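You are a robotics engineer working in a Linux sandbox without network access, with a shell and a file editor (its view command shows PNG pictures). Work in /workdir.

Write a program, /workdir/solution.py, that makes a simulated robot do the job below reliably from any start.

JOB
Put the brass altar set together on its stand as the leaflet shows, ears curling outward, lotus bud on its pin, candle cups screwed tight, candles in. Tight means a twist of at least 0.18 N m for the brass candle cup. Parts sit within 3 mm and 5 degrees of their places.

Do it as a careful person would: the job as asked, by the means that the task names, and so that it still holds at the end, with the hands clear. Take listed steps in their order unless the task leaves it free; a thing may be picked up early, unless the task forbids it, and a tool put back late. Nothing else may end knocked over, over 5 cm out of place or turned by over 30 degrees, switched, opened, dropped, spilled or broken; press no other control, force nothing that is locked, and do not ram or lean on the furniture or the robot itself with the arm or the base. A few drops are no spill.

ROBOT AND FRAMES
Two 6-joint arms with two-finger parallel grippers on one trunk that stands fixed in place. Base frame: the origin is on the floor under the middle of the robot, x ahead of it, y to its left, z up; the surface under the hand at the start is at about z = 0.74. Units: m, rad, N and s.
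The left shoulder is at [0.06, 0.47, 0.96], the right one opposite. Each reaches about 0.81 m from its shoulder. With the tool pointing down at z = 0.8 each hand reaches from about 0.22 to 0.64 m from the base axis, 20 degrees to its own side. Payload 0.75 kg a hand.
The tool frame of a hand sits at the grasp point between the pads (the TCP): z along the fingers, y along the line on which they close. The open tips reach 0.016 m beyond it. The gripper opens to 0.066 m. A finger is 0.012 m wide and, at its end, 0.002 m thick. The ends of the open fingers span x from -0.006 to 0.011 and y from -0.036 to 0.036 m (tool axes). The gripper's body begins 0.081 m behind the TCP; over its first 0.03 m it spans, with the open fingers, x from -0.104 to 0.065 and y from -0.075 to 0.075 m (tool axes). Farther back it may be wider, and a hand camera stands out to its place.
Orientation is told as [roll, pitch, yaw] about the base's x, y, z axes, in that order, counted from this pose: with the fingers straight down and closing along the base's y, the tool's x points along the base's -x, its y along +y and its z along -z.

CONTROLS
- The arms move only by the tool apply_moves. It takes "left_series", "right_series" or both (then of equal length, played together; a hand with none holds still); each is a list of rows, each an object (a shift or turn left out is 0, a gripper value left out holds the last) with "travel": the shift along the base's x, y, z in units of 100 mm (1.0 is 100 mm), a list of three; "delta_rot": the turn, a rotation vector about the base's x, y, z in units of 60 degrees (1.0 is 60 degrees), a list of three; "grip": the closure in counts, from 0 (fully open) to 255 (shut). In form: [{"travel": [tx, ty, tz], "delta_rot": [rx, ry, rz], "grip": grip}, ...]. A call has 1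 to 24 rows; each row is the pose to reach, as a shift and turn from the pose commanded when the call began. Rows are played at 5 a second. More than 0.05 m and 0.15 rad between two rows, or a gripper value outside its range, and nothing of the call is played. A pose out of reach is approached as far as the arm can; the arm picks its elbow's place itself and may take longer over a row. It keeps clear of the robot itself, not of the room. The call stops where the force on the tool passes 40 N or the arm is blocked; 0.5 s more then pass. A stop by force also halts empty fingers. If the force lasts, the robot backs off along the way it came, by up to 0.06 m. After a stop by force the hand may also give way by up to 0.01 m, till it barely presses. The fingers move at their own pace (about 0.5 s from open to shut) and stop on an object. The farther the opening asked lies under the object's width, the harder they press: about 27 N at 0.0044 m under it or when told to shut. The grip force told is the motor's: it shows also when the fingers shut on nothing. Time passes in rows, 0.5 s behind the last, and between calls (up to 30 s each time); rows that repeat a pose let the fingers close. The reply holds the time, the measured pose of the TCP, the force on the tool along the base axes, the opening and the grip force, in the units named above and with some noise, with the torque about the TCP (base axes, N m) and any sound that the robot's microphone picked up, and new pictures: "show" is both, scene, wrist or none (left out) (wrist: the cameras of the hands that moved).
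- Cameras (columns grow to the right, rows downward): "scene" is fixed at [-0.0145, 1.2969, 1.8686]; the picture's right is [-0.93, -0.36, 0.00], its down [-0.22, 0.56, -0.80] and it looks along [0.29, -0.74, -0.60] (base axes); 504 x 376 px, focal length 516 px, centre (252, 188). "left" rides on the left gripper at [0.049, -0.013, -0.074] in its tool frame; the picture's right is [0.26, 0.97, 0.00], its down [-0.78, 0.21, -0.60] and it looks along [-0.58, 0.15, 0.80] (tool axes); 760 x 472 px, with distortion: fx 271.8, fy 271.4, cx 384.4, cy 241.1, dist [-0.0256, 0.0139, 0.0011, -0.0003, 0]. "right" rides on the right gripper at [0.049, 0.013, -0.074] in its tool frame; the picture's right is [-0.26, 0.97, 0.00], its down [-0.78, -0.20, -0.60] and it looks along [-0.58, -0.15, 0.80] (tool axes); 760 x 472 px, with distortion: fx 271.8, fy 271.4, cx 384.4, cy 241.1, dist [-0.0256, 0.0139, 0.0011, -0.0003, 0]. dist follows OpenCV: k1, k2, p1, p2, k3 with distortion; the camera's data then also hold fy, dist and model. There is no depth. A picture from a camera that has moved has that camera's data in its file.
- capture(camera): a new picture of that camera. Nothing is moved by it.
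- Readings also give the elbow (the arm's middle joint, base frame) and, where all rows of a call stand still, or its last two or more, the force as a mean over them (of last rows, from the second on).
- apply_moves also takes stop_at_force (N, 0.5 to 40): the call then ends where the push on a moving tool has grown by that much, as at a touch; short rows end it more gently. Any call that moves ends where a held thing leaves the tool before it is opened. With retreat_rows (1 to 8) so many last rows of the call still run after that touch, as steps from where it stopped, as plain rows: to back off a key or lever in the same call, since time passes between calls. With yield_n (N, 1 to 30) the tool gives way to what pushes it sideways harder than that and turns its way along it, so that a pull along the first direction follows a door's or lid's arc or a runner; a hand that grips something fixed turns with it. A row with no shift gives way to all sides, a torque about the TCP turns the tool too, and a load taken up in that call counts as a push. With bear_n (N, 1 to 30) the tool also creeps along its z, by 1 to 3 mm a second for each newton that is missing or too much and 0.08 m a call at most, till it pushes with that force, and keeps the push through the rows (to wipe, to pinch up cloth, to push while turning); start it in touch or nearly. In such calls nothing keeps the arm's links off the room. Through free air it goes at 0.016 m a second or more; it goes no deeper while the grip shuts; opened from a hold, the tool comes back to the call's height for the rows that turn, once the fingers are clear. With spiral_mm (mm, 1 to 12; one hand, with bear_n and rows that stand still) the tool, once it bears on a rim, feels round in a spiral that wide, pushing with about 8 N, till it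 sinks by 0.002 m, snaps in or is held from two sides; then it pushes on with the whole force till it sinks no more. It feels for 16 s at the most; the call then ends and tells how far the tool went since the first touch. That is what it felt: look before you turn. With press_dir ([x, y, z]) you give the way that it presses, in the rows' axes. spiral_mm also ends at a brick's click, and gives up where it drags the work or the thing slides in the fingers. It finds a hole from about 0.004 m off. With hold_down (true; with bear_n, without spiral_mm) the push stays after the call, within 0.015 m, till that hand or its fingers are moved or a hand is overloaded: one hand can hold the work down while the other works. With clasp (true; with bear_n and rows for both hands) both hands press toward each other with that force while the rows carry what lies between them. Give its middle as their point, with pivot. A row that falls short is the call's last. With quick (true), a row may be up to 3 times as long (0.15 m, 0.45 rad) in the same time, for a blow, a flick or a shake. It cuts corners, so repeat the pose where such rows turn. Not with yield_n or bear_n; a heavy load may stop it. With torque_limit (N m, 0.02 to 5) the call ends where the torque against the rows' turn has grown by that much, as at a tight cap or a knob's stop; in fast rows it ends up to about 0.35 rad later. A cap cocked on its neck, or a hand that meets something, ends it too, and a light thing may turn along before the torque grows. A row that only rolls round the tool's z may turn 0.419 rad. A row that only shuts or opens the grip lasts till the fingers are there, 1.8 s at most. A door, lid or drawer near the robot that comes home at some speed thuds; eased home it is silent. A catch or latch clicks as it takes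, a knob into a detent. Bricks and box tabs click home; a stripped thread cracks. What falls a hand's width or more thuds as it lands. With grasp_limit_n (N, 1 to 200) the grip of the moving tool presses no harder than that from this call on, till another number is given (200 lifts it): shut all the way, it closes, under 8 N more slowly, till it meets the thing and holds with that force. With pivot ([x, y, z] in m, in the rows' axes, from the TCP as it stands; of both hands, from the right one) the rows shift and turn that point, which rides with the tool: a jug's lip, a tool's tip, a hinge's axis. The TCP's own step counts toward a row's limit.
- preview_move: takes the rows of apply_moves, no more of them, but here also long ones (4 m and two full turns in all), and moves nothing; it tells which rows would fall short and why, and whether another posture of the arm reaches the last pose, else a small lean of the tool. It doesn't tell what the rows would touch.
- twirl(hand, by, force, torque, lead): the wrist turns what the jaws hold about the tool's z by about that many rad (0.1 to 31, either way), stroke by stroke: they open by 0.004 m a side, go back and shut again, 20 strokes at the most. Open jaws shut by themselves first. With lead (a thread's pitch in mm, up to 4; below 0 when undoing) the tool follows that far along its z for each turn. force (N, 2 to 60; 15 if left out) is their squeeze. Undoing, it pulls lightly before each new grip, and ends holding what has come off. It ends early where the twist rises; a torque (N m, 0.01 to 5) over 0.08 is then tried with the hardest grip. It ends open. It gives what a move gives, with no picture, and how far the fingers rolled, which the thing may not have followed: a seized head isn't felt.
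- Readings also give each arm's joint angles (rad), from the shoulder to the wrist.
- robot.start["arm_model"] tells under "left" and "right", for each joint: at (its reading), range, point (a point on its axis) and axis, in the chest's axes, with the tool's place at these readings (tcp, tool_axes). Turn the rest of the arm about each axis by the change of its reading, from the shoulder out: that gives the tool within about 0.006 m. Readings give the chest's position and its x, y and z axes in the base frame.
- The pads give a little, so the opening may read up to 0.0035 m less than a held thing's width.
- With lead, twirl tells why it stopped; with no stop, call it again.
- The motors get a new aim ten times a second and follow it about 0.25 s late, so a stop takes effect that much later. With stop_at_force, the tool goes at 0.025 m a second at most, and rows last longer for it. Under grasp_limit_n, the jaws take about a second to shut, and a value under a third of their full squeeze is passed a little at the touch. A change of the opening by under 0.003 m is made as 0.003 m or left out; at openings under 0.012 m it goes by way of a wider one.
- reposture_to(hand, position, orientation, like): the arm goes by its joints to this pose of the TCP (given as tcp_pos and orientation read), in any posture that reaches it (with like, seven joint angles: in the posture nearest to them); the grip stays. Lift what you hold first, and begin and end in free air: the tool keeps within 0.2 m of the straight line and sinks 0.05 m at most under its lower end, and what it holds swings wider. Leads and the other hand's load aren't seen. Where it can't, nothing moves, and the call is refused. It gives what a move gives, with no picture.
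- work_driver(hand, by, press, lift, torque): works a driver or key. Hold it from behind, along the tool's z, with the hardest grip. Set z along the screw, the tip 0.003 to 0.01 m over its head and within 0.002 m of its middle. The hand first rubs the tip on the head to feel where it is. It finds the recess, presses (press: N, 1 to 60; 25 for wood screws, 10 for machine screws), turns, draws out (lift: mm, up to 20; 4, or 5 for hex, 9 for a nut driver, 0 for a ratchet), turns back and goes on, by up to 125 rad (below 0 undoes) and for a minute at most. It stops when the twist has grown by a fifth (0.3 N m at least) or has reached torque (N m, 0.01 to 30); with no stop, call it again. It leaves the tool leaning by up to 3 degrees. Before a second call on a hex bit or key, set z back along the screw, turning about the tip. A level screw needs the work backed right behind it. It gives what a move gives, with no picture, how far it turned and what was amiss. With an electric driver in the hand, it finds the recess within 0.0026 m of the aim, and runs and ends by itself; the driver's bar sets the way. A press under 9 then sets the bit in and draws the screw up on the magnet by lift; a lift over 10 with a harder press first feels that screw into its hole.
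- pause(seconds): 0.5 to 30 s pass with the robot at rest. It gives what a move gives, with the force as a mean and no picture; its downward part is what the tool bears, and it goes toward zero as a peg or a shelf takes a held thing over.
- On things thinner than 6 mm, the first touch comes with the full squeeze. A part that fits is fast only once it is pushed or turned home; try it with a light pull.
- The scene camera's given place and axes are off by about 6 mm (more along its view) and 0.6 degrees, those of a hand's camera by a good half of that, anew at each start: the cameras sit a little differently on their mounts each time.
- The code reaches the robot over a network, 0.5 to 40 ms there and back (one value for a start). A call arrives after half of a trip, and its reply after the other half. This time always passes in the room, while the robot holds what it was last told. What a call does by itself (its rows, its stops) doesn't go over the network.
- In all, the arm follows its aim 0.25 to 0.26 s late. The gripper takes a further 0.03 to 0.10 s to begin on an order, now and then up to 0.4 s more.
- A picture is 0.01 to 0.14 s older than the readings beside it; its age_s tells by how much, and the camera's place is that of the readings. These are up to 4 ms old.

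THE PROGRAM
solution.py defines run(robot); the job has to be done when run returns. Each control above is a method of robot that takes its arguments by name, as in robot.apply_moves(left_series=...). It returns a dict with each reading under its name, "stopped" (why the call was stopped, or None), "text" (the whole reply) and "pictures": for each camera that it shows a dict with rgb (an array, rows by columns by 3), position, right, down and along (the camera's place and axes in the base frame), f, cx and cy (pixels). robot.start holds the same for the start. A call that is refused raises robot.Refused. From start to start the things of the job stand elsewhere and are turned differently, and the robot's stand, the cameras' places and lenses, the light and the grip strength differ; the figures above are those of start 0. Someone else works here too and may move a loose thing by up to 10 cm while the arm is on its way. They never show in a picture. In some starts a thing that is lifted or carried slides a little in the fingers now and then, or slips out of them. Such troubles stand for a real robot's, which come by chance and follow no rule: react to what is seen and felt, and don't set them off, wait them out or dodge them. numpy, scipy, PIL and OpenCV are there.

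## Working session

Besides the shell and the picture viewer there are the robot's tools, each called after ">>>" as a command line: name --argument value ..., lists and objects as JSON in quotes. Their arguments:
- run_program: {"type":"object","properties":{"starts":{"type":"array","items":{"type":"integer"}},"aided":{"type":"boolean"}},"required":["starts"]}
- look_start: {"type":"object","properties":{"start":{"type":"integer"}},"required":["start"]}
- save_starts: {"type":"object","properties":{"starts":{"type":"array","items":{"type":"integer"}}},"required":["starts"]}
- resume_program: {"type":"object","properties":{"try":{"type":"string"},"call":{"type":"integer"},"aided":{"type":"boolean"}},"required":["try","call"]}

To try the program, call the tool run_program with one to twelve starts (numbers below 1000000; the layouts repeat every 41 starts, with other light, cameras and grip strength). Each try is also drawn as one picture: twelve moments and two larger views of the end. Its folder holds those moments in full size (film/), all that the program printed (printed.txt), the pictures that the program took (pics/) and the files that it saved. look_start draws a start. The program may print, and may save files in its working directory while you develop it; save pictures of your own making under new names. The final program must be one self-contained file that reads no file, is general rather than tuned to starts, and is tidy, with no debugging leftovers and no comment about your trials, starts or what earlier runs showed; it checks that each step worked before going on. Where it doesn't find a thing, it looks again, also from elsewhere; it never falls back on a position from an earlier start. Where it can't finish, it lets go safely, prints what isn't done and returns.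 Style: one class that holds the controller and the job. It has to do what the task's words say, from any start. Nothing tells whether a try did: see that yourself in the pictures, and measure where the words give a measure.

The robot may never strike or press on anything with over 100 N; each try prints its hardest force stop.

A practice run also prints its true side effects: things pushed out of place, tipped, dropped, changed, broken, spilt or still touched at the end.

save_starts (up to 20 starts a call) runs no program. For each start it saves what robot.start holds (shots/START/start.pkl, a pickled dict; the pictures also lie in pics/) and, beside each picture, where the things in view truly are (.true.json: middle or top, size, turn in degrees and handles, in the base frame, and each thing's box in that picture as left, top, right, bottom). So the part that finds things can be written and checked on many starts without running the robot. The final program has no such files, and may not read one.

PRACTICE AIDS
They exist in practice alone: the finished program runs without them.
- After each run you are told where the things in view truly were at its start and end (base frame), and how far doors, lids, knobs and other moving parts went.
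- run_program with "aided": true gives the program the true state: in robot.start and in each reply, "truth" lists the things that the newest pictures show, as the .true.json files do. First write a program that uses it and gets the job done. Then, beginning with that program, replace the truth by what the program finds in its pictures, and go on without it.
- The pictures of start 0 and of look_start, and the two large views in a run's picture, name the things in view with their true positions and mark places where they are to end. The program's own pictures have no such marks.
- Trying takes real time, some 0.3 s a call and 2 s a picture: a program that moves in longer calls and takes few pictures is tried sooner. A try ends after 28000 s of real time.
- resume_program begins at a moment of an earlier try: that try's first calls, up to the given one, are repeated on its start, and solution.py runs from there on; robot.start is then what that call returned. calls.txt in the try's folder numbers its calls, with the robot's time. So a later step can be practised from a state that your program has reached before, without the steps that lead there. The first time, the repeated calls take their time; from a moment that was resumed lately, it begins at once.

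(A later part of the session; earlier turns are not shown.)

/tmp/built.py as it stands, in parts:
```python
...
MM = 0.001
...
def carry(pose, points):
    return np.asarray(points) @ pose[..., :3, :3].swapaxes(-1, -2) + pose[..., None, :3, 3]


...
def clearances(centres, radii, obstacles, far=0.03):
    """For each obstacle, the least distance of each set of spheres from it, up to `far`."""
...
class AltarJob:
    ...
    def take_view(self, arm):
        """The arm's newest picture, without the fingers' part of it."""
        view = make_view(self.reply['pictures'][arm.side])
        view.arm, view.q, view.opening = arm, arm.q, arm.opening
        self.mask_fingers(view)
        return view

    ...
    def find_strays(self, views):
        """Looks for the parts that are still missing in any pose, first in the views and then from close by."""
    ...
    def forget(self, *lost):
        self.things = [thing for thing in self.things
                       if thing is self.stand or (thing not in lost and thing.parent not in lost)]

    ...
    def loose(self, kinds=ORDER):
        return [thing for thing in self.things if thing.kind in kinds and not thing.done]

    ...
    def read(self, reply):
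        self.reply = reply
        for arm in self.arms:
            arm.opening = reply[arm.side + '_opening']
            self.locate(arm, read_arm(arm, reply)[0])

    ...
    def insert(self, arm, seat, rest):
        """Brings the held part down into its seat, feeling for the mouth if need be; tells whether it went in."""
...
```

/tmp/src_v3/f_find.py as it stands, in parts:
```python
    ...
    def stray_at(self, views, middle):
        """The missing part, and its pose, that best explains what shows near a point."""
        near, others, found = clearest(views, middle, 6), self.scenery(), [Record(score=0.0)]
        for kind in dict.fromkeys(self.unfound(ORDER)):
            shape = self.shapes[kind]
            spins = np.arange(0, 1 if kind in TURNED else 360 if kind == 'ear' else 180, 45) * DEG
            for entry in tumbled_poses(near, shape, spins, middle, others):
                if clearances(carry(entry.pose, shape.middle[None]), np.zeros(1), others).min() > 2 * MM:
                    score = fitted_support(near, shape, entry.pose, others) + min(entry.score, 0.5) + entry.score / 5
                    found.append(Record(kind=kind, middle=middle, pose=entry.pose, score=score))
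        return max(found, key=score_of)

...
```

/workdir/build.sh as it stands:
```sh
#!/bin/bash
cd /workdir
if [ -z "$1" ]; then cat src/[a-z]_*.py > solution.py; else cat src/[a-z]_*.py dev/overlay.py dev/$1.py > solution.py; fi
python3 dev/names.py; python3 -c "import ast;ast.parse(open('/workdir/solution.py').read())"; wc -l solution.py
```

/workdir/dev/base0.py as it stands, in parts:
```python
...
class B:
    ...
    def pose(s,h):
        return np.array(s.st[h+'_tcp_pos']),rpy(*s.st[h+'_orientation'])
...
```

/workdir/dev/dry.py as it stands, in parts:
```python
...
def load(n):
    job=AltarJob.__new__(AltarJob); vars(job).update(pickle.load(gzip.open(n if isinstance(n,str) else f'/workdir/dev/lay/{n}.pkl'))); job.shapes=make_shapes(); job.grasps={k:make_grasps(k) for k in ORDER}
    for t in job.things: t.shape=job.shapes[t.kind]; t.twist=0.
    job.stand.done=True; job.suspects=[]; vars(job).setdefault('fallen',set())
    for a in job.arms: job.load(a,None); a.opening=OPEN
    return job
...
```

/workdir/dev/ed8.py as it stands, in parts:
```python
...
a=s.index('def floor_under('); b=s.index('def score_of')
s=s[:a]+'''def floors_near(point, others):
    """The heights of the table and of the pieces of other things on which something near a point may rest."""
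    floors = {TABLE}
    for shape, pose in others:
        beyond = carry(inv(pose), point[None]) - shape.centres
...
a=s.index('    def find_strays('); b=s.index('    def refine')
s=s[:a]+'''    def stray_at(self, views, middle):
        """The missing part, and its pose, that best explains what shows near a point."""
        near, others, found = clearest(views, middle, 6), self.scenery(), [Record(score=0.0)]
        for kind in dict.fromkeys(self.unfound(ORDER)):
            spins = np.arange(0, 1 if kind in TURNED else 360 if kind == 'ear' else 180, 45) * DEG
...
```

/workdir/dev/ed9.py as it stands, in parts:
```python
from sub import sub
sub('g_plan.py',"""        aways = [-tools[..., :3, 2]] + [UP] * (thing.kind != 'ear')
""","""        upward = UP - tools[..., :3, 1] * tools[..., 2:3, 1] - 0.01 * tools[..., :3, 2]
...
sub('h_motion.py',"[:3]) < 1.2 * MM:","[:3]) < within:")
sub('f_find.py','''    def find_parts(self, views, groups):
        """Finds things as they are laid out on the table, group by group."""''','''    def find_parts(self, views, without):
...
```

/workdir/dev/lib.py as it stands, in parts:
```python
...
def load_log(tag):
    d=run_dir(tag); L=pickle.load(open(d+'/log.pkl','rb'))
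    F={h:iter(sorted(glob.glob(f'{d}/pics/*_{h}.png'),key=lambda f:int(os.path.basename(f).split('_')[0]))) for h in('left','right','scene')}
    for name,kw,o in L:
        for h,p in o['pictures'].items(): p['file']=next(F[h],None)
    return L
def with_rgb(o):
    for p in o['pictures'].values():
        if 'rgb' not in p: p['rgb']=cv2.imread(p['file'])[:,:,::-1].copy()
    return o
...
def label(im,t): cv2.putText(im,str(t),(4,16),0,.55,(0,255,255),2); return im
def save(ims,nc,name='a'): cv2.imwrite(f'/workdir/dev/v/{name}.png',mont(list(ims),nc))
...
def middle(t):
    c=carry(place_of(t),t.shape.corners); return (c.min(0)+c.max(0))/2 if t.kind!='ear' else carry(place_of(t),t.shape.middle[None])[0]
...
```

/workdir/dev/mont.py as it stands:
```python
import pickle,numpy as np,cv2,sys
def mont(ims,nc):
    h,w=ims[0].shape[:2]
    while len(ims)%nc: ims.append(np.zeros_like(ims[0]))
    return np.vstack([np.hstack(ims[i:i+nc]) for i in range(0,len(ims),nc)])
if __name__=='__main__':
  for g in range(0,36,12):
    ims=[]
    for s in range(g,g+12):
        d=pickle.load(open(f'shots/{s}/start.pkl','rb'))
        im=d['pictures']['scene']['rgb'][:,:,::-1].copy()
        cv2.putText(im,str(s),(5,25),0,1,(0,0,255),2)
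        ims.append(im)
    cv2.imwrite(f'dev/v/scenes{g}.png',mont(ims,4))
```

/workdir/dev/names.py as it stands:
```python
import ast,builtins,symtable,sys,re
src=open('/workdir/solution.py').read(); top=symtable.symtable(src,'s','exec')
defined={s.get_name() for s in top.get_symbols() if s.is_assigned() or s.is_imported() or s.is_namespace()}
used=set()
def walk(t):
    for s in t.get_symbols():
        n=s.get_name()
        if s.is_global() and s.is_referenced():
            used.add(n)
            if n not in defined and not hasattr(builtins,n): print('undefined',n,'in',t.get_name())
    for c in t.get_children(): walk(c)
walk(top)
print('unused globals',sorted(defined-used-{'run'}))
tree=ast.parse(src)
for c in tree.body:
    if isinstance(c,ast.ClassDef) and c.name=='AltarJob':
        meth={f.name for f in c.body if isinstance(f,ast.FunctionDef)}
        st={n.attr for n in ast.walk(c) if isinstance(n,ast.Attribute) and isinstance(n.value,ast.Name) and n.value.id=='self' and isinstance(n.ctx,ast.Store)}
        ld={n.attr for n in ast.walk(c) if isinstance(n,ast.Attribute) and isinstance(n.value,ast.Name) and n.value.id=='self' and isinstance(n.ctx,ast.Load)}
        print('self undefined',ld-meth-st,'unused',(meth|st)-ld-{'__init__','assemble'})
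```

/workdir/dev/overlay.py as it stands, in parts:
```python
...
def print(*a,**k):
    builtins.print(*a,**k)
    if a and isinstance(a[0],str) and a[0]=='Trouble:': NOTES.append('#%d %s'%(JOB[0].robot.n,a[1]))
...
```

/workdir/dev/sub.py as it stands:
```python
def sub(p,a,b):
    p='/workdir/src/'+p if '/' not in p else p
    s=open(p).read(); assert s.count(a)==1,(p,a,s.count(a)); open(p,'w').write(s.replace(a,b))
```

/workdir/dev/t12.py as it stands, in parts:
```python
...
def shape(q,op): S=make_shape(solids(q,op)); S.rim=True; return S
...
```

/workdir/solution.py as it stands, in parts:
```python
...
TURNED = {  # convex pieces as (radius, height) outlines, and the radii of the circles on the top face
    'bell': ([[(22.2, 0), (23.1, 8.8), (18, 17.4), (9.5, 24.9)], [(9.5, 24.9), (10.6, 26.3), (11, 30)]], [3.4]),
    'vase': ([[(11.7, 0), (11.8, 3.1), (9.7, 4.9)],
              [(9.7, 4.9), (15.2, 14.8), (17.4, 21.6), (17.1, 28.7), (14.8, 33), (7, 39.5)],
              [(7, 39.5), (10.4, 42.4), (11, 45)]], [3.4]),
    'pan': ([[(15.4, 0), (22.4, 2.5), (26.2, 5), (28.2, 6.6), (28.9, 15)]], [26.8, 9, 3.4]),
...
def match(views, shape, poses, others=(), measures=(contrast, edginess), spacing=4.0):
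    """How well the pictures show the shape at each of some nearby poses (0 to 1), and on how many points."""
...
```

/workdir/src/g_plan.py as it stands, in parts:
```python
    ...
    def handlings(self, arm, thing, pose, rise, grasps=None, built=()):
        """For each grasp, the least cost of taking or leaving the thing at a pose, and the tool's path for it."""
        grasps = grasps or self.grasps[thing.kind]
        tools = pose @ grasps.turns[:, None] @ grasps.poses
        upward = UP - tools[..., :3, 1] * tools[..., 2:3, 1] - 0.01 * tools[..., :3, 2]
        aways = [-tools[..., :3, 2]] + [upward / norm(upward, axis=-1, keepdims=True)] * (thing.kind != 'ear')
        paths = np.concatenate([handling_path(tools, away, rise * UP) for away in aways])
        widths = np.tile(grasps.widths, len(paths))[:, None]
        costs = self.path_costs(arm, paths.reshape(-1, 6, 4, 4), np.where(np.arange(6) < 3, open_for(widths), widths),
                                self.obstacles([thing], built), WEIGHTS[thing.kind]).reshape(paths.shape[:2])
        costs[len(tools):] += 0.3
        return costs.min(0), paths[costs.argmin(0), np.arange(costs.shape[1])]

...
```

```bash
cd /workdir/dev; cat > /tmp/s1.py <<'E'
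import sys; sys.path.insert(0,'/workdir/dev')
from dry import *
job=load('/workdir/runs/048_start3/ck/832.pkl')
job.forget(*job.loose(['lid']))
L=load_log('048_start3'); views=[]
for n,k,o in L:
    if 766<=o['n']<=813 and o['pictures']:
        job.read(with_rgb(o)); views+=[job.take_view(a) for a in job.arms if a.side in o['pictures']]
job.inspect=lambda *a:[]
old=job.stray_at
def st(v,m):
    e=old(v,m); print(m*1e3,'%.2f'%e.score,(e.pose[:3,3]*1e3,e.pose[2,:3]) if e.score else ''); return e
job.stray_at=st
job.find_strays(views)
E
python3 /tmp/s1.py; sed -n '/^def tumbled_poses/,/^$/p;/^def fitted_support/,/^$/p;/^def match/,/^def /p' ../src/c_vision.py
```

```text
[ 435. -265.  759.] 1.23 (array([ 430.25, -265.81,  777.95]), array([-0.69,  0.  , -0.73]))
[ 430. -615.  801.] 0.55 (array([ 446.17, -658.07,  763.75]), array([-0.  ,  0.96,  0.29]))
[ 857.5 -542.5  801. ] 0.64 (array([ 831.5, -520.5,  740. ]), array([0., 0., 1.]))
[ 680.  -317.5  747. ] 0.76 (array([ 670.03, -315.45,  782.85]), array([-0.55,  0.06, -0.83]))
[ 857.5 -500.   801. ] 0.62 (array([ 832.5, -520. ,  740. ]), array([0., 0., 1.]))
[467.5  80.  747. ] 1.27 (array([469.82,  71.  , 766.04]), array([ 0.  , -0.05,  1.  ]))
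[467.5  80.  747. ] 1.27 (array([469.82,  71.  , 766.04]), array([ 0.  , -0.05,  1.  ]))
[ 435. -265.  759.] 0.00 
def match(views, shape, poses, others=(), measures=(contrast, edginess), spacing=4.0):
    """How well the pictures show the shape at each of some nearby poses (0 to 1), and on how many points."""
    base = poses[norm(poses[:, :3, 3] - poses[:, :3, 3].mean(0), axis=1).argmin()]
    score, count = np.zeros(len(poses)), np.zeros(len(poses))
    for measure in measures:
        total, count = np.zeros(len(poses)), np.zeros(len(poses))
        for view in views:
            line = outline(view, shape, base, others, spacing, rim_only=measure is contrast)
            if len(line.points) >= 6:
                value, seen = measure(view, line, poses)
                total, count = total + value, count + seen
        score += total / (count + 8) / len(measures)
    return score, count


def lattice(*ranges):
def tumbled_poses(views, shape, spins, middle, others):
    """The poses, in any orientation, in which a shape at rest near a point matches the pictures best."""
    def placed(axes, spots, *how):
        poses = frame(spots - axes @ shape.middle * (1 - UP) - (shape.corners @ axes[2]).min() * UP, axes)
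        scores = match(views, shape, poses, *how)[0]
        return Record(score=scores.max(), pose=poses[scores.argmax()].copy(), spot=spots[scores.argmax()])

def fitted_support(views, shape, pose, others):
    """The share of a shape's edges that show when it is fitted to each picture by itself."""
    root = lever(-pose[:3, :3] @ shape.middle) * doubt(1.5, 1.5, 4, 4)
    fits = [fit(view, shape, pose, root @ root.T, others) for view in views]
    return sum(found.support * found.count for found in fits) / (sum(found.count for found in fits) + 5)
```

```bash
cd /workdir/dev; python3 - <<'E'
from sub import sub
sub('f_find.py','''                if clearances(carry(entry.pose, shape.middle[None]), np.zeros(1), others).min() > 2 * MM:
''','''                points = carry(entry.pose, [shape.middle, *shape.corners])
                free = clearances(points[:, None], np.zeros(1), others).min(0) > 2 * MM
                if free[0] and free.mean() > 0.4:
''')
E
python3 /tmp/s1.py; grep -A3 -B6 'Trouble: the lid' ../runs/048_start2/printed.txt | cut -c1-200;  grep -B5 'Trouble: the lid is not' ../runs/048_start3/printed.txt | cut -c1-200; python3 - <<'E'
from lib import *
L=load_log('048_start3'); ims=[]
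for n,k,o in L:
    if o['n'] in(1074,1076): ims.append(cv2.imread(o['pictures']['right']['file'])[:400,150:650])
L=load_log('048_start2')
for n,k,o in L:
    if 692<o['n']<=695 and o['pictures']: ims.append(cv2.imread(list(o['pictures'].values())[0]['file'])[:400,150:650])
save([cv2.resize(i,None,fx=.7,fy=.7,interpolation=cv2.INTER_AREA) for i in ims],4)
E
```

```text
[ 435. -265.  759.] 1.23 (array([ 430.25, -265.81,  777.95]), array([-0.69,  0.  , -0.73]))
[ 430. -615.  801.] 0.55 (array([ 446.17, -658.07,  763.75]), array([-0.  ,  0.96,  0.29]))
[ 857.5 -542.5  801. ] 0.64 (array([ 831.5, -520.5,  740. ]), array([0., 0., 1.]))
[ 680.  -317.5  747. ] 0.76 (array([ 670.03, -315.45,  782.85]), array([-0.55,  0.06, -0.83]))
[ 857.5 -500.   801. ] 0.62 (array([ 832.5, -520. ,  740. ]), array([0., 0., 1.]))
[467.5  80.  747. ] 0.00 
[ 435. -265.  759.] 1.23 (array([ 430.25, -265.81,  777.95]), array([-0.69,  0.  , -0.73]))
    swing #690 left q [-66 -19 119 -24  25  22] miss [-0.2 -0.1  0.1  0.5 -0.3 -0.3]
    swing #691 left q [-57   4 124   8  -6   0] miss [ 0.   0.  -0.2 -0.1  0.5  0.5]
    swing #692 left q [-49  27 130  40 -38 -23] miss [ 0.   0.1  0.1  0.4 -0.3 -0.6]
    grip #693 open 37.7 force 0.0
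    glide #694 z 76.6 err [-0.5  0.4 -1.1  0.1  0.2  0.1] F [-0.8  0.9 -2.9] lags -0.02/0.06 -0.07/0.10
  look #695 lid sup 0.08 n213 sur 0.9 step [ 0.5 -0.1  0.   0.   0.   1.2] | stand 0.64 2.1 | at [307.4  19.6   0. ] lean 0.2 true [256.  39.] z[ 0. 50.] tilt 0 yaw 101.0 
Trouble: the lid is not where it was
    swing #698 left q [-52  17 119  28   1 -37] miss [-0.2  0.1 -0.  -0.2  0.2 -0.3]
    swing #699 left q [-55   7 109  16  41 -50] miss [ 0.1  0.1  0.1 -0.3 -0.   0.4]
    swing #700 left q [-48  15  89   0  70 -51] miss [-0.1 -0.2  0.1 -0.4 -0.2  0.2]
    grip #1072 open 41.7 force 16.8
    glide #1073 z 70.6 err [ 0.1  0.  -0.2 -0.2 -0.1  0. ] F [ 7.3  2.8 -2. ] lags 0.06/0.06 -0.08/0.06
  look #1074 lid sup 0.48 n249 sur 1.8 step [ 0.3 -0.2 -0.9  0.2  0.5 -0.3] | stand 0.76 1.3 | at [ 430.7 -266.1   38.3] lean 136.9 true [ 448. -266.] z[-26.  66.] tilt 137 yaw -13.0 
    glide #1075 z 39.9 err [12.4 -4.5 27.5  1.5 -1.8 -1.1] F [-3.8 -4.9 30.9] lags 0.30/0.18 0.22/-0.11
  look #1076 lid sup 0.27 n280 sur 2.8 step [-4.2 -0.4  0.1  0.1 -0.2 -0.1] | stand 0.76 1.6 | at [ 430.6 -266.    38.3] lean 136.9 true [ 453. -267.] z[-20.  65.] tilt 150 yaw -14.0 
Trouble: the lid is not where it was
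```

View /workdir/dev/v/a.png

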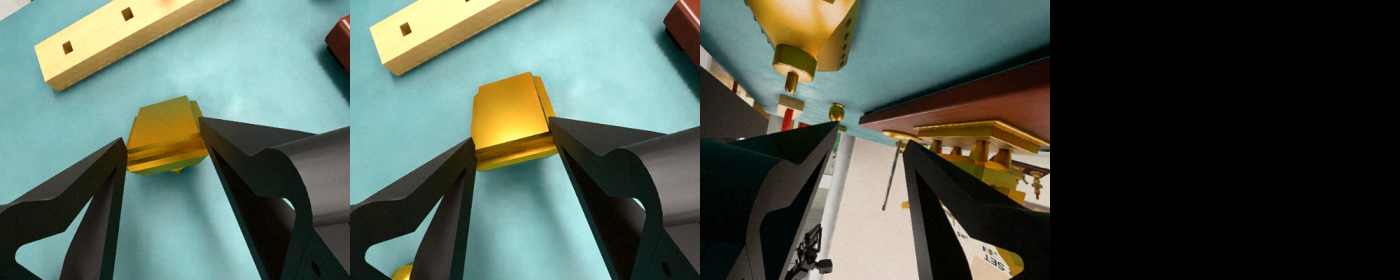

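```bash
cd /workdir/dev; python3 - <<'E'
from sub import sub
sub('g_plan.py','''        aways = [-tools[..., :3, 2]] + [upward / norm(upward, axis=-1, keepdims=True)] * (thing.kind != 'ear')
''','''        open_above = thing.kind in TURNED or (thing.kind != 'ear' and pose[2, 2] > 0.7)
        aways = [-tools[..., :3, 2]] + [upward / norm(upward, axis=-1, keepdims=True)] * int(open_above)
''')
E
cd ..; for s in 0 14; do grep -A12 '^PICK lid' runs/048_start$s/printed.txt | grep -E 'PICK|grip' | cut -c1-120; done; python3 - <<'E'
import re,glob
for f in sorted(glob.glob('/workdir/runs/048_*/printed.txt')):
    out=[]; last=''
    for l in open(f):
        if l.startswith(('PICK','PUSH')): last=' '.join(l.split()[:2])
        m=re.match(r'\s+glide #(\d+).* F \[(.*?)\]',l)
        if m:
            F=[float(x) for x in m.group(2).split()]; n=sum(x*x for x in F)**.5
            if n>17: out.append('%s#%s:%.0f'%(last,m.group(1),n))
    print(f[14:26],out)
E
./build.sh; awk 'length>120' solution.py; cd dev; timeout 400 python3 dry.py 0 1 2 3 4 5 6 7 > /tmp/dry_after.txt; diff <(sed 's/ [0-9]*s:/:/' /tmp/dry_before.txt | head -8) <(sed 's/ [0-9]*s:/:/' /tmp/dry_after.txt) && echo same plans
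```

```text
PICK lid right at [360.5 -49.9] cost 0.3 tilt 58 head 48 -> relay [ 310. -130.]
    grip #642 open 38.3 force 0.2
    grip #649 open 20.6 force 27.0
PICK lid right at [ 316.7 -129.6] cost 10.8 tilt 36 head 153 -> relay [310.  -16.2]
    grip #755 open 65.6 force 0.1
PICK lid right at [313.8 -12.3] cost 0.3 tilt 30 head 31 -> seat [531.6 -37.7]
    grip #852 open 38.0 force 0.0
    grip #859 open 20.6 force 27.4
PICK lid right at [354.9 -71.2] cost 0.3 tilt 58 head 47 -> relay [ 510. -330.]
    grip #555 open 37.7 force 0.0
    grip #562 open 20.6 force 32.8
PICK lid right at [ 514.5 -340.4] cost 8.6 tilt 46 head 109 -> relay [331.4 -71.4]
    grip #680 open 37.6 force 0.1
    grip #687 open 20.4 force 32.9
PICK lid right at [329.2 -65.7] cost 0.3 tilt 30 head 90 -> seat [532.1 -41.2]
    grip #780 open 38.0 force 0.0
    grip #787 open 20.6 force 33.5
048_start0/p ['PICK ear#203:23', 'PICK ear#633:18']
048_start10/ ['PICK pot#109:18', 'PICK ear#191:18', 'PICK ear#410:17']
048_start14/ ['PICK pot#77:20', 'PICK ear#267:18']
048_start2/p ['PICK ear#162:20', 'PICK ear#163:29', 'PICK ear#677:18']
048_start3/p ['PICK ear#224:21', 'PICK ear#722:18', 'PICK lid#1075:32']
048_start6/p ['PICK pot#75:17', 'PICK pot#76:18', 'PICK ear#119:20', 'PICK ear#159:21']
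unused globals []
self undefined set() unused set()
1980 solution.py
same plans
```

```bash
cd /workdir; ./build.sh; cp solution.py dev/final_v4.py; pgrep -af 'dry'
```

```text
unused globals []
self undefined set() unused set()
1980 solution.py
```

>>> run_program --starts '[247,275,209,213,217,221,225,229,237,241]' --aided false

```text
start 247: the program ran to its end; ended at 1554 s after 1286 calls; force stops 0; side effects: none; picture: runs/049_start247/film.png
truly, at the start (base frame, m): brass bell piece middle [0.553, 0.244, 0.755], turned -31.0 degrees; brass vase piece middle [0.395, -0.309, 0.763], turned -50.0 degrees; brass drip pan middle [0.462, 0.276, 0.747], turned 14.0 degrees; brass neck piece middle [0.588, -0.033, 0.752], turned -19.0 degrees; red altar candle middle [0.245, -0.249, 0.775], turned -84.0 degrees; brass censer ear middle [0.283, -0.175, 0.748], turned -76.0 degrees; brass bell piece middle [0.575, -0.406, 0.755], turned 80.0 degrees; brass vase piece middle [0.4, 0.201, 0.763], turned -72.0 degrees; brass neck piece middle [0.35, -0.133, 0.752], turned 5.0 degrees; red altar candle middle [0.249, -0.293, 0.775], turned -84.0 degrees; brass censer ear middle [0.262, -0.412, 0.774], turned -84.0 degrees; brass censer pot middle [0.295, 0.257, 0.777], turned -76.0 degrees; brass censer lid middle [0.342, -0.045, 0.765], turned 0.0 degrees; brass lotus bud middle [0.592, -0.153, 0.758], turned 1.0 degrees; brass candle cup middle [0.316, 0.063, 0.757], turned -166.0 degrees; brass candle cup middle [0.243, -0.05, 0.757], turned -167.0 degrees
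truly, at the end (base frame, m): brass bell piece middle [0.481, 0.094, 0.791], turned 0.0 degrees; brass vase piece middle [0.48, -0.175, 0.828], turned -95.0 degrees; brass drip pan middle [0.481, 0.095, 0.858], turned 27.0 degrees; brass neck piece middle [0.481, -0.175, 0.878], turned -34.0 degrees; red altar candle middle [0.48, -0.175, 0.937], turned -172.0 degrees; brass censer ear middle [0.481, 0.021, 0.846], turned 90.0 degrees; brass bell piece middle [0.481, -0.175, 0.791], turned 45.0 degrees; brass vase piece middle [0.481, 0.094, 0.828], turned -81.0 degrees; brass drip pan middle [0.48, -0.175, 0.858], turned 145.0 degrees; brass neck piece middle [0.481, 0.095, 0.878], turned 18.0 degrees; red altar candle middle [0.48, 0.095, 0.937], turned 170.0 degrees; brass censer ear middle [0.481, -0.102, 0.846], turned -90.0 degrees; brass censer pot middle [0.481, -0.041, 0.807], turned 90.0 degrees; brass censer lid middle [0.48, -0.04, 0.862], turned -90.0 degrees; brass lotus bud middle [0.48, -0.039, 0.895], turned -47.0 degrees; brass candle cup middle [0.48, 0.095, 0.907], turned -133.0 degrees
Trouble: the pan is not where it was
Trouble: the pan is not where it was
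The altar set stands complete.

start 275: the program ran to its end; ended at 1399 s after 1141 calls; force stops 0; side effects: none; picture: runs/049_start275/film.png
truly, at the start (base frame, m): brass bell piece middle [0.587, 0.111, 0.755], turned 169.0 degrees; brass vase piece middle [0.326, -0.228, 0.763], turned 142.0 degrees; brass drip pan middle [0.549, 0.229, 0.747], turned -84.0 degrees; brass neck piece middle [0.411, 0.18, 0.752], turned 169.0 degrees; red altar candle middle [0.402, -0.324, 0.775], turned -117.0 degrees; brass censer ear middle [0.488, -0.315, 0.748], turned 35.0 degrees; brass bell piece middle [0.651, -0.338, 0.755], turned 7.0 degrees; brass vase piece middle [0.311, 0.198, 0.763], turned 86.0 degrees; brass drip pan middle [0.488, -0.456, 0.747], turned 163.0 degrees; brass neck piece middle [0.268, -0.283, 0.752], turned 79.0 degrees; red altar candle middle [0.382, -0.363, 0.775], turned -117.0 degrees; brass censer ear middle [0.329, -0.469, 0.774], turned -117.0 degrees; brass censer pot middle [0.264, -0.069, 0.777], turned -69.0 degrees; brass censer lid middle [0.312, 0.105, 0.765], turned -138.0 degrees; brass lotus bud middle [0.353, -0.16, 0.758], turned 12.0 degrees; brass candle cup middle [0.333, 0.36, 0.757], turned -34.0 degrees
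truly, at the end (base frame, m): brass bell piece middle [0.481, 0.094, 0.791], turned -145.0 degrees; brass vase piece middle [0.481, -0.175, 0.828], turned 96.0 degrees; brass drip pan middle [0.481, 0.095, 0.858], turned -108.0 degrees; red altar candle middle [0.48, 0.094, 0.937], turned -46.0 degrees; brass censer ear middle [0.481, 0.022, 0.846], turned 90.0 degrees; brass bell piece middle [0.481, -0.175, 0.791], turned 44.0 degrees; brass vase piece middle [0.481, 0.095, 0.828], turned 59.0 degrees; brass drip pan middle [0.481, -0.175, 0.858], turned -175.0 degrees; brass neck piece middle [0.481, -0.175, 0.878], turned 68.0 degrees; red altar candle middle [0.48, -0.175, 0.937], turned -136.0 degrees; brass censer ear middle [0.481, -0.102, 0.846], turned -90.0 degrees; brass censer pot middle [0.481, -0.04, 0.807], turned -90.0 degrees; brass censer lid middle [0.482, -0.04, 0.862], turned 90.0 degrees; brass lotus bud middle [0.482, -0.04, 0.895], turned 27.0 degrees; brass candle cup middle [0.48, -0.175, 0.907], turned -153.0 degrees; brass candle cup middle [0.481, 0.095, 0.907], turned 8.0 degrees
Trouble: the lid is not where it was
The altar set stands complete.

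start 209: the program ran to its end; ended at 1362 s after 1147 calls; force stops 0; side effects: none; picture: runs/049_start209/film.png
truly, at the start (base frame, m): brass bell piece middle [0.584, 0.396, 0.755], turned 36.0 degrees; brass vase piece middle [0.683, -0.231, 0.763], turned 120.0 degrees; brass drip pan middle [0.69, 0.439, 0.747], turned 176.0 degrees; brass neck piece middle [0.512, 0.348, 0.752], turned 43.0 degrees; red altar candle middle [0.394, -0.122, 0.775], turned -70.0 degrees; brass censer ear middle [0.38, -0.023, 0.748], turned -112.0 degrees; brass bell piece middle [0.447, -0.39, 0.755], turned -70.0 degrees; brass vase piece middle [0.651, 0.332, 0.763], turned 96.0 degrees; brass drip pan middle [0.664, -0.352, 0.747], turned 48.0 degrees; brass neck piece middle [0.593, -0.136, 0.752], turned -30.0 degrees; red altar candle middle [0.409, -0.163, 0.775], turned -70.0 degrees; brass censer ear middle [0.451, -0.275, 0.774], turned -70.0 degrees; brass censer pot middle [0.429, 0.328, 0.777], turned -109.0 degrees; brass censer lid middle [0.371, 0.086, 0.765], turned 71.0 degrees; brass lotus bud middle [0.455, 0.004, 0.758], turned -31.0 degrees; brass candle cup middle [0.332, 0.348, 0.757], turned 152.0 degrees
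truly, at the end (base frame, m): brass bell piece middle [0.584, 0.245, 0.791], turned 42.0 degrees; brass vase piece middle [0.582, -0.024, 0.828], turned -176.0 degrees; brass drip pan middle [0.584, 0.246, 0.858], turned 159.0 degrees; brass neck piece middle [0.584, 0.246, 0.878], turned 145.0 degrees; red altar candle middle [0.584, 0.246, 0.937], turned -30.0 degrees; brass censer ear middle [0.584, 0.172, 0.846], turned 90.0 degrees; brass bell piece middle [0.582, -0.024, 0.791], turned 26.0 degrees; brass vase piece middle [0.585, 0.246, 0.828], turned 113.0 degrees; brass drip pan middle [0.582, -0.024, 0.858], turned 149.0 degrees; brass neck piece middle [0.582, -0.024, 0.878], turned 6.0 degrees; red altar candle middle [0.582, -0.024, 0.937], turned -53.0 degrees; brass censer ear middle [0.583, 0.049, 0.846], turned -90.0 degrees; brass censer pot middle [0.583, 0.111, 0.807], turned -90.0 degrees; brass censer lid middle [0.582, 0.11, 0.862], turned 90.0 degrees; brass lotus bud middle [0.582, 0.11, 0.895], turned 4.0 degrees; brass candle cup middle [0.584, 0.246, 0.907], turned -153.0 degrees
The altar set stands complete.

start 213: the program ran to its end; ended at 1476 s after 1095 calls; force stops 0; side effects: altar censer on the floor; picture: runs/049_start213/film.png
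truly, at the start (base frame, m): brass bell piece middle [0.692, 0.314, 0.755], turned 93.0 degrees; brass vase piece middle [0.695, -0.089, 0.763], turned -61.0 degrees; brass drip pan middle [0.511, 0.397, 0.747], turned 90.0 degrees; brass neck piece middle [0.597, 0.31, 0.752], turned -87.0 degrees; red altar candle middle [0.415, -0.168, 0.775], turned -90.0 degrees; brass censer ear middle [0.359, -0.103, 0.748], turned 46.0 degrees; brass bell piece middle [0.347, -0.343, 0.755], turned 29.0 degrees; brass vase piece middle [0.479, 0.327, 0.763], turned 23.0 degrees; brass drip pan middle [0.494, -0.352, 0.747], turned -24.0 degrees; brass neck piece middle [0.47, -0.154, 0.752], turned 17.0 degrees; red altar candle middle [0.415, -0.212, 0.775], turned -90.0 degrees; brass censer ear middle [0.415, -0.331, 0.774], turned -90.0 degrees; brass censer pot middle [0.415, 0.153, 0.777], turned 110.0 degrees; brass censer lid middle [0.448, -0.052, 0.765], turned 62.0 degrees; brass lotus bud middle [0.659, -0.206, 0.758], turned -72.0 degrees; brass candle cup middle [0.671, 0.432, 0.757], turned 164.0 degrees
truly, at the end (base frame, m): brass bell piece middle [0.581, 0.194, 0.791], turned 124.0 degrees; brass vase piece middle [0.582, -0.075, 0.828], turned -112.0 degrees; brass drip pan middle [0.581, 0.194, 0.858], turned 30.0 degrees; brass neck piece middle [0.58, 0.195, 0.878], turned -92.0 degrees; red altar candle middle [0.415, -0.168, 0.775], turned -90.0 degrees; brass censer ear middle [0.359, -0.103, 0.748], turned 46.0 degrees; brass bell piece middle [0.581, -0.075, 0.791], turned 17.0 degrees; brass vase piece middle [0.581, 0.194, 0.828], turned -22.0 degrees; brass drip pan middle [0.581, -0.076, 0.858], turned -76.0 degrees; brass neck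 piece middle [0.581, -0.076, 0.878], turned -73.0 degrees; red altar candle middle [0.415, -0.212, 0.775], turned -90.0 degrees; brass censer ear middle [0.415, -0.331, 0.774], turned -90.0 degrees; brass censer pot middle [0.218, 0.526, 0.027], turned 77.0 degrees; brass censer lid middle [0.448, -0.052, 0.765], turned 62.0 degrees; brass lotus bud middle [0.659, -0.206, 0.758], turned -72.0 degrees; brass candle cup middle [0.58, 0.194, 0.907], turned 115.0 degrees
Trouble: the pot has slipped
Trouble: the next pot does not show
Trouble: the next pot does not show
Trouble: the next pot does not show
Trouble: the next pot does not show
Trouble: the next pot does not show
Not done: pot not in its place, ear not in its place, lid not in its place, bud not in its place, candle not in its place.

start 217: the program ran to its end; ended at 1927 s after 1439 calls; force stops 0; side effects: none; picture: runs/049_start217/film.png
truly, at the start (base frame, m): brass bell piece middle [0.276, 0.36, 0.755], turned 0.0 degrees; brass vase piece middle [0.487, -0.117, 0.763], turned -30.0 degrees; brass drip pan middle [0.463, 0.436, 0.747], turned 123.0 degrees; brass neck piece middle [0.524, 0.334, 0.752], turned 66.0 degrees; red altar candle middle [0.367, -0.124, 0.775], turned -108.0 degrees; brass censer ear middle [0.214, -0.135, 0.748], turned 72.0 degrees; brass bell piece middle [0.393, -0.354, 0.755], turned -51.0 degrees; brass vase piece middle [0.253, 0.469, 0.763], turned -81.0 degrees; brass drip pan middle [0.569, -0.259, 0.747], turned -162.0 degrees; brass neck piece middle [0.597, -0.093, 0.752], turned -142.0 degrees; red altar candle middle [0.353, -0.166, 0.775], turned -108.0 degrees; brass censer ear middle [0.315, -0.279, 0.774], turned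 -108.0 degrees; brass censer pot middle [0.326, 0.211, 0.777], turned 88.0 degrees; brass censer lid middle [0.335, 0.079, 0.765], turned 25.0 degrees; brass lotus bud middle [0.236, 0.007, 0.758], turned 79.0 degrees; brass candle cup middle [0.386, 0.354, 0.757], turned 15.0 degrees
truly, at the end (base frame, m): brass bell piece middle [0.481, 0.244, 0.791], turned 105.0 degrees; brass vase piece middle [0.481, -0.025, 0.828], turned -56.0 degrees; brass drip pan middle [0.481, 0.245, 0.858], turned 68.0 degrees; brass neck piece middle [0.481, 0.245, 0.878], turned 91.0 degrees; red altar candle middle [0.48, 0.245, 0.937], turned -74.0 degrees; brass censer ear middle [0.481, 0.172, 0.846], turned 90.0 degrees; brass bell piece middle [0.481, -0.025, 0.791], turned -101.0 degrees; brass vase piece middle [0.481, 0.244, 0.828], turned 139.0 degrees; brass drip pan middle [0.481, -0.025, 0.858], turned -141.0 degrees; brass neck piece middle [0.481, -0.025, 0.878], turned -136.0 degrees; red altar candle middle [0.48, -0.025, 0.937], turned -112.0 degrees; brass censer ear middle [0.481, 0.048, 0.846], turned -90.0 degrees; brass censer pot middle [0.481, 0.11, 0.807], turned 90.0 degrees; brass censer lid middle [0.481, 0.109, 0.862], turned 90.0 degrees; brass lotus bud middle [0.48, 0.109, 0.895], turned 171.0 degrees; brass candle cup middle [0.48, 0.245, 0.907], turned -51.0 degrees
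Trouble: the bell is not where it was
Trouble: the ear has slipped
Trouble: the lid has slipped
The altar set stands complete.

start 221: the program ran to its end; ended at 1422 s after 1146 calls; force stops 0; side effects: none; picture: runs/049_start221/film.png
truly, at the start (base frame, m): brass bell piece middle [0.453, 0.444, 0.755], turned 7.0 degrees; brass vase piece middle [0.256, -0.049, 0.763], turned -113.0 degrees; brass drip pan middle [0.494, 0.313, 0.747], turned 9.0 degrees; brass neck piece middle [0.591, 0.399, 0.752], turned 27.0 degrees; red altar candle middle [0.331, -0.147, 0.775], turned -85.0 degrees; brass censer ear middle [0.426, -0.212, 0.748], turned -108.0 degrees; brass bell piece middle [0.323, -0.022, 0.755], turned 174.0 degrees; brass vase piece middle [0.569, 0.283, 0.763], turned -85.0 degrees; brass drip pan middle [0.657, -0.289, 0.747], turned -103.0 degrees; brass neck piece middle [0.512, -0.212, 0.752], turned -31.0 degrees; red altar candle middle [0.334, -0.191, 0.775], turned -85.0 degrees; brass censer ear middle [0.344, -0.31, 0.774], turned -85.0 degrees; brass censer pot middle [0.28, 0.4, 0.777], turned -151.0 degrees; brass censer lid middle [0.303, 0.202, 0.765], turned 121.0 degrees; brass lotus bud middle [0.337, 0.117, 0.758], turned 37.0 degrees; brass candle cup middle [0.44, 0.555, 0.757], turned -21.0 degrees
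truly, at the end (base frame, m): brass bell piece middle [0.481, 0.194, 0.791], turned 11.0 degrees; brass vase piece middle [0.48, -0.075, 0.828], turned 179.0 degrees; brass drip pan middle [0.481, 0.195, 0.858], turned -6.0 degrees; brass neck piece middle [0.481, 0.194, 0.878], turned 2.0 degrees; red altar candle middle [0.48, 0.195, 0.937], turned -50.0 degrees; brass censer ear middle [0.481, 0.121, 0.846], turned 90.0 degrees; brass bell piece middle [0.48, -0.075, 0.791], turned 67.0 degrees; brass vase piece middle [0.481, 0.194, 0.828], turned -100.0 degrees; brass drip pan middle [0.48, -0.075, 0.858], turned -91.0 degrees; brass neck piece middle [0.48, -0.075, 0.878], turned -39.0 degrees; red altar candle middle [0.479, -0.075, 0.937], turned -37.0 degrees; brass censer ear middle [0.48, -0.002, 0.846], turned -90.0 degrees; brass censer pot middle [0.481, 0.06, 0.807], turned -90.0 degrees; brass censer lid middle [0.48, 0.06, 0.862], turned 90.0 degrees; brass lotus bud middle [0.48, 0.06, 0.895], turned 50.0 degrees; brass candle cup middle [0.48, -0.075, 0.907], turned -146.0 degrees
The altar set stands complete.

start 225: the program ran to its end; ended at 1369 s after 1121 calls; force stops 0; side effects: none; picture: runs/049_start225/film.png
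truly, at the start (base frame, m): brass bell piece middle [0.633, 0.126, 0.755], turned 179.0 degrees; brass vase piece middle [0.335, -0.092, 0.763], turned -82.0 degrees; brass drip pan middle [0.545, 0.296, 0.747], turned 117.0 degrees; brass neck piece middle [0.316, 0.127, 0.752], turned -160.0 degrees; red altar candle middle [0.365, -0.268, 0.775], turned -90.0 degrees; brass censer ear middle [0.301, -0.289, 0.748], turned -10.0 degrees; brass bell piece middle [0.567, -0.332, 0.755], turned 12.0 degrees; brass vase piece middle [0.293, 0.24, 0.763], turned -121.0 degrees; brass drip pan middle [0.461, -0.431, 0.747], turned -142.0 degrees; brass neck piece middle [0.423, -0.238, 0.752], turned 12.0 degrees; red altar candle middle [0.365, -0.312, 0.775], turned -90.0 degrees; brass censer ear middle [0.365, -0.431, 0.774], turned -90.0 degrees; brass censer pot middle [0.407, 0.216, 0.777], turned 20.0 degrees; brass censer lid middle [0.364, 0.044, 0.765], turned -164.0 degrees; brass lotus bud middle [0.497, -0.293, 0.758], turned -112.0 degrees; brass candle cup middle [0.402, 0.393, 0.757], turned 106.0 degrees
truly, at the end (base frame, m): brass bell piece middle [0.531, 0.094, 0.791], turned -151.0 degrees; brass vase piece middle [0.531, -0.175, 0.828], turned -103.0 degrees; brass drip pan middle [0.531, 0.095, 0.858], turned 78.0 degrees; brass neck piece middle [0.531, 0.094, 0.878], turned 169.0 degrees; red altar candle middle [0.53, -0.175, 0.937], turned -121.0 degrees; brass censer ear middle [0.531, 0.022, 0.846], turned 90.0 degrees; brass bell piece middle [0.531, -0.175, 0.791], turned 42.0 degrees; brass vase piece middle [0.531, 0.094, 0.828], turned -55.0 degrees; brass drip pan middle [0.531, -0.175, 0.858], turned -90.0 degrees; brass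 neck piece middle [0.531, -0.175, 0.878], turned -11.0 degrees; red altar candle middle [0.531, 0.095, 0.937], turned -114.0 degrees; brass censer ear middle [0.531, -0.102, 0.846], turned -90.0 degrees; brass censer pot middle [0.531, -0.04, 0.807], turned 90.0 degrees; brass censer lid middle [0.531, -0.039, 0.862], turned 90.0 degrees; brass lotus bud middle [0.532, -0.039, 0.895], turned -135.0 degrees; brass candle cup middle [0.53, -0.175, 0.907], turned -36.0 degrees
The altar set stands complete.

start 229: the program ran to its end; ended at 1456 s after 1211 calls; force stops 0; side effects: none; picture: runs/049_start229/film.png
truly, at the start (base frame, m): brass bell piece middle [0.56, 0.277, 0.755], turned 98.0 degrees; brass vase piece middle [0.648, -0.239, 0.763], turned -75.0 degrees; brass drip pan middle [0.566, 0.363, 0.747], turned -103.0 degrees; brass neck piece middle [0.49, 0.246, 0.752], turned 42.0 degrees; red altar candle middle [0.296, -0.2, 0.775], turned -89.0 degrees; brass censer ear middle [0.425, -0.211, 0.748], turned 3.0 degrees; brass bell piece middle [0.5, -0.233, 0.755], turned 29.0 degrees; brass vase piece middle [0.646, 0.315, 0.763], turned -164.0 degrees; brass drip pan middle [0.459, -0.463, 0.747], turned 37.0 degrees; brass neck piece middle [0.36, -0.14, 0.752], turned 93.0 degrees; red altar candle middle [0.297, -0.244, 0.775], turned -89.0 degrees; brass censer ear middle [0.299, -0.363, 0.774], turned -89.0 degrees; brass censer pot middle [0.65, 0.203, 0.777], turned 76.0 degrees; brass censer lid middle [0.378, 0.042, 0.765], turned 170.0 degrees; brass lotus bud middle [0.39, 0.141, 0.758], turned 80.0 degrees; brass candle cup middle [0.316, 0.22, 0.757], turned -33.0 degrees
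truly, at the end (base frame, m): brass vase piece middle [0.531, -0.125, 0.828], turned -62.0 degrees; brass drip pan middle [0.531, 0.145, 0.858], turned -111.0 degrees; brass neck piece middle [0.531, 0.145, 0.878], turned 34.0 degrees; red altar candle middle [0.53, 0.145, 0.937], turned -45.0 degrees; brass censer ear middle [0.53, 0.072, 0.846], turned 90.0 degrees; brass bell piece middle [0.531, -0.125, 0.791], turned 4.0 degrees; brass vase piece middle [0.531, 0.144, 0.828], turned 176.0 degrees; brass drip pan middle [0.531, -0.125, 0.858], turned 10.0 degrees; brass neck piece middle [0.531, -0.125, 0.878], turned 63.0 degrees; red altar candle middle [0.53, -0.125, 0.937], turned -156.0 degrees; brass censer ear middle [0.531, -0.051, 0.846], turned -90.0 degrees; brass censer pot middle [0.531, 0.011, 0.807], turned 90.0 degrees; brass censer lid middle [0.53, 0.011, 0.862], turned 90.0 degrees; brass lotus bud middle [0.53, 0.011, 0.895], turned 65.0 degrees; brass candle cup middle [0.53, 0.145, 0.907], turned 12.0 degrees; brass candle cup middle [0.53, -0.125, 0.907], turned -80.0 degrees
The altar set stands complete.

start 237: the program ran to its end; ended at 1516 s after 1218 calls; force stops 0; side effects: none; picture: runs/049_start237/film.png
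truly, at the start (base frame, m): brass bell piece middle [0.466, 0.373, 0.755], turned -74.0 degrees; brass vase piece middle [0.23, -0.135, 0.763], turned 21.0 degrees; brass drip pan middle [0.541, 0.467, 0.747], turned -174.0 degrees; brass neck piece middle [0.308, 0.366, 0.752], turned -150.0 degrees; red altar candle middle [0.415, -0.117, 0.775], turned -108.0 degrees; brass censer ear middle [0.492, -0.237, 0.748], turned 86.0 degrees; brass bell piece middle [0.235, -0.252, 0.755], turned 68.0 degrees; brass vase piece middle [0.347, 0.466, 0.763], turned 94.0 degrees; brass drip pan middle [0.611, -0.22, 0.747], turned -7.0 degrees; brass neck piece middle [0.307, -0.135, 0.752], turned 173.0 degrees; red altar candle middle [0.402, -0.159, 0.775], turned -108.0 degrees; brass censer ear middle [0.366, -0.272, 0.774], turned -108.0 degrees; brass censer pot middle [0.315, 0.271, 0.777], turned -92.0 degrees; brass censer lid middle [0.305, 0.137, 0.765], turned 143.0 degrees; brass lotus bud middle [0.272, 0.056, 0.758], turned -113.0 degrees; brass candle cup middle [0.384, 0.408, 0.757], turned -90.0 degrees
truly, at the end (base frame, m): brass bell piece middle [0.481, 0.244, 0.791], turned -113.0 degrees; brass vase piece middle [0.481, -0.025, 0.828], turned 105.0 degrees; brass drip pan middle [0.481, 0.244, 0.858], turned 157.0 degrees; brass neck piece middle [0.481, 0.245, 0.878], turned -110.0 degrees; red altar candle middle [0.48, 0.245, 0.937], turned -99.0 degrees; brass censer ear middle [0.482, 0.172, 0.846], turned 90.0 degrees; brass bell piece middle [0.481, -0.025, 0.791], turned -40.0 degrees; brass vase piece middle [0.481, 0.245, 0.828], turned 66.0 degrees; brass drip pan middle [0.481, -0.025, 0.858], turned 31.0 degrees; brass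 neck piece middle [0.481, -0.025, 0.878], turned -172.0 degrees; red altar candle middle [0.481, -0.026, 0.937], turned -71.0 degrees; brass censer ear middle [0.481, 0.048, 0.846], turned -90.0 degrees; brass censer pot middle [0.481, 0.11, 0.807], turned -90.0 degrees; brass censer lid middle [0.482, 0.111, 0.862], turned 90.0 degrees; brass lotus bud middle [0.482, 0.111, 0.895], turned 27.0 degrees; brass candle cup middle [0.48, 0.245, 0.907], turned -124.0 degrees
Trouble: the neck is not where it was
Trouble: the bud has slipped
The altar set stands complete.

start 241: the program ran to its end; ended at 1812 s after 1417 calls; force stops 0; side effects: none; picture: runs/049_start241/film.png
truly, at the start (base frame, m): brass bell piece middle [0.42, 0.356, 0.755], turned -51.0 degrees; brass vase piece middle [0.613, -0.245, 0.763], turned -159.0 degrees; brass drip pan middle [0.692, 0.24, 0.747], turned 170.0 degrees; brass neck piece middle [0.36, 0.096, 0.752], turned -135.0 degrees; red altar candle middle [0.401, -0.203, 0.775], turned -82.0 degrees; brass censer ear middle [0.496, -0.255, 0.748], turned 100.0 degrees; brass bell piece middle [0.465, -0.108, 0.755], turned -75.0 degrees; brass vase piece middle [0.446, 0.127, 0.763], turned -111.0 degrees; brass drip pan middle [0.553, -0.355, 0.747], turned 111.0 degrees; brass neck piece middle [0.491, -0.186, 0.752], turned 42.0 degrees; red altar candle middle [0.408, -0.246, 0.775], turned -82.0 degrees; brass censer ear middle [0.425, -0.364, 0.774], turned -82.0 degrees; brass censer pot middle [0.545, 0.329, 0.777], turned 142.0 degrees; brass censer lid middle [0.471, -0.008, 0.765], turned -89.0 degrees; brass lotus bud middle [0.66, -0.185, 0.758], turned 103.0 degrees; brass candle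 cup middle [0.663, 0.311, 0.757], turned 162.0 degrees
truly, at the end (base frame, m): brass bell piece middle [0.581, 0.194, 0.791], turned 2.0 degrees; brass vase piece middle [0.58, -0.075, 0.828], turned -61.0 degrees; brass drip pan middle [0.581, 0.195, 0.858], turned 158.0 degrees; brass neck piece middle [0.581, 0.195, 0.878], turned -145.0 degrees; red altar candle middle [0.58, 0.195, 0.937], turned 15.0 degrees; brass censer ear middle [0.581, 0.121, 0.846], turned 90.0 degrees; brass bell piece middle [0.58, -0.075, 0.791], turned 27.0 degrees; brass vase piece middle [0.581, 0.195, 0.828], turned -83.0 degrees; brass drip pan middle [0.58, -0.075, 0.858], turned 74.0 degrees; brass neck piece middle [0.58, -0.075, 0.878], turned 3.0 degrees; red altar candle middle [0.579, -0.075, 0.937], turned -114.0 degrees; brass censer ear middle [0.58, -0.002, 0.846], turned -90.0 degrees; brass censer pot middle [0.58, 0.059, 0.807], turned 90.0 degrees; brass censer lid middle [0.581, 0.06, 0.862], turned -90.0 degrees; brass lotus bud middle [0.581, 0.06, 0.895], turned 79.0 degrees; brass candle cup middle [0.58, 0.195, 0.907], turned 175.0 degrees
Trouble: the bell is not where it was
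Trouble: the vase has slipped
The altar set stands complete.
```

```bash
cd /workdir; cat > /tmp/m2.py <<'E'
import sys; sys.path.insert(0,'/workdir/dev')
from lib import *
import json
d='/workdir/runs/049_start213/'
F=sorted(glob.glob(d+'pics/*.png'),key=lambda f:int(os.path.basename(f).split('_')[0]))
P=[np.array(json.load(open(f[:-3]+'json'))['position']) for f in F]
low=[i for i,p in enumerate(P) if norm(p[:2]-(.415,.153))<.1 and p[2]<.96]
i=[j for j in low if j<len(F)-85][-1]
for j in range(i-3,i+4): print(os.path.basename(F[j]),P[j])
save([label(cv2.resize(cv2.imread(F[j]),(380,236),interpolation=cv2.INTER_AREA),os.path.basename(F[j])) for j in range(i-2,i+4)],3)
E
python3 /tmp/m2.py; awk '{if($4!=p){if(p)printf "%s-%s:%s ",s,l,substr(p,1,3); s=$1;p=$4} l=$1}' runs/049_start213/calls.txt | tr ' ' '\n' | awk -F- '$1>700 && $1<880' | tr '\n' ' '
```

```text
921_left.png [0.29 0.15 0.88]
923_left.png [0.31 0.16 0.85]
930_left.png [0.32 0.16 0.86]
933_left.png [0.4  0.12 0.96]
935_right.png [ 0.34 -0.46  1.16]
939_left.png [0.37 0.14 1.11]
941_left.png [0.32 0.22 1.11]
706-713:rep 714-858:app 859-864:rep 865-876:app 877-877:rep 878-880:app 
```

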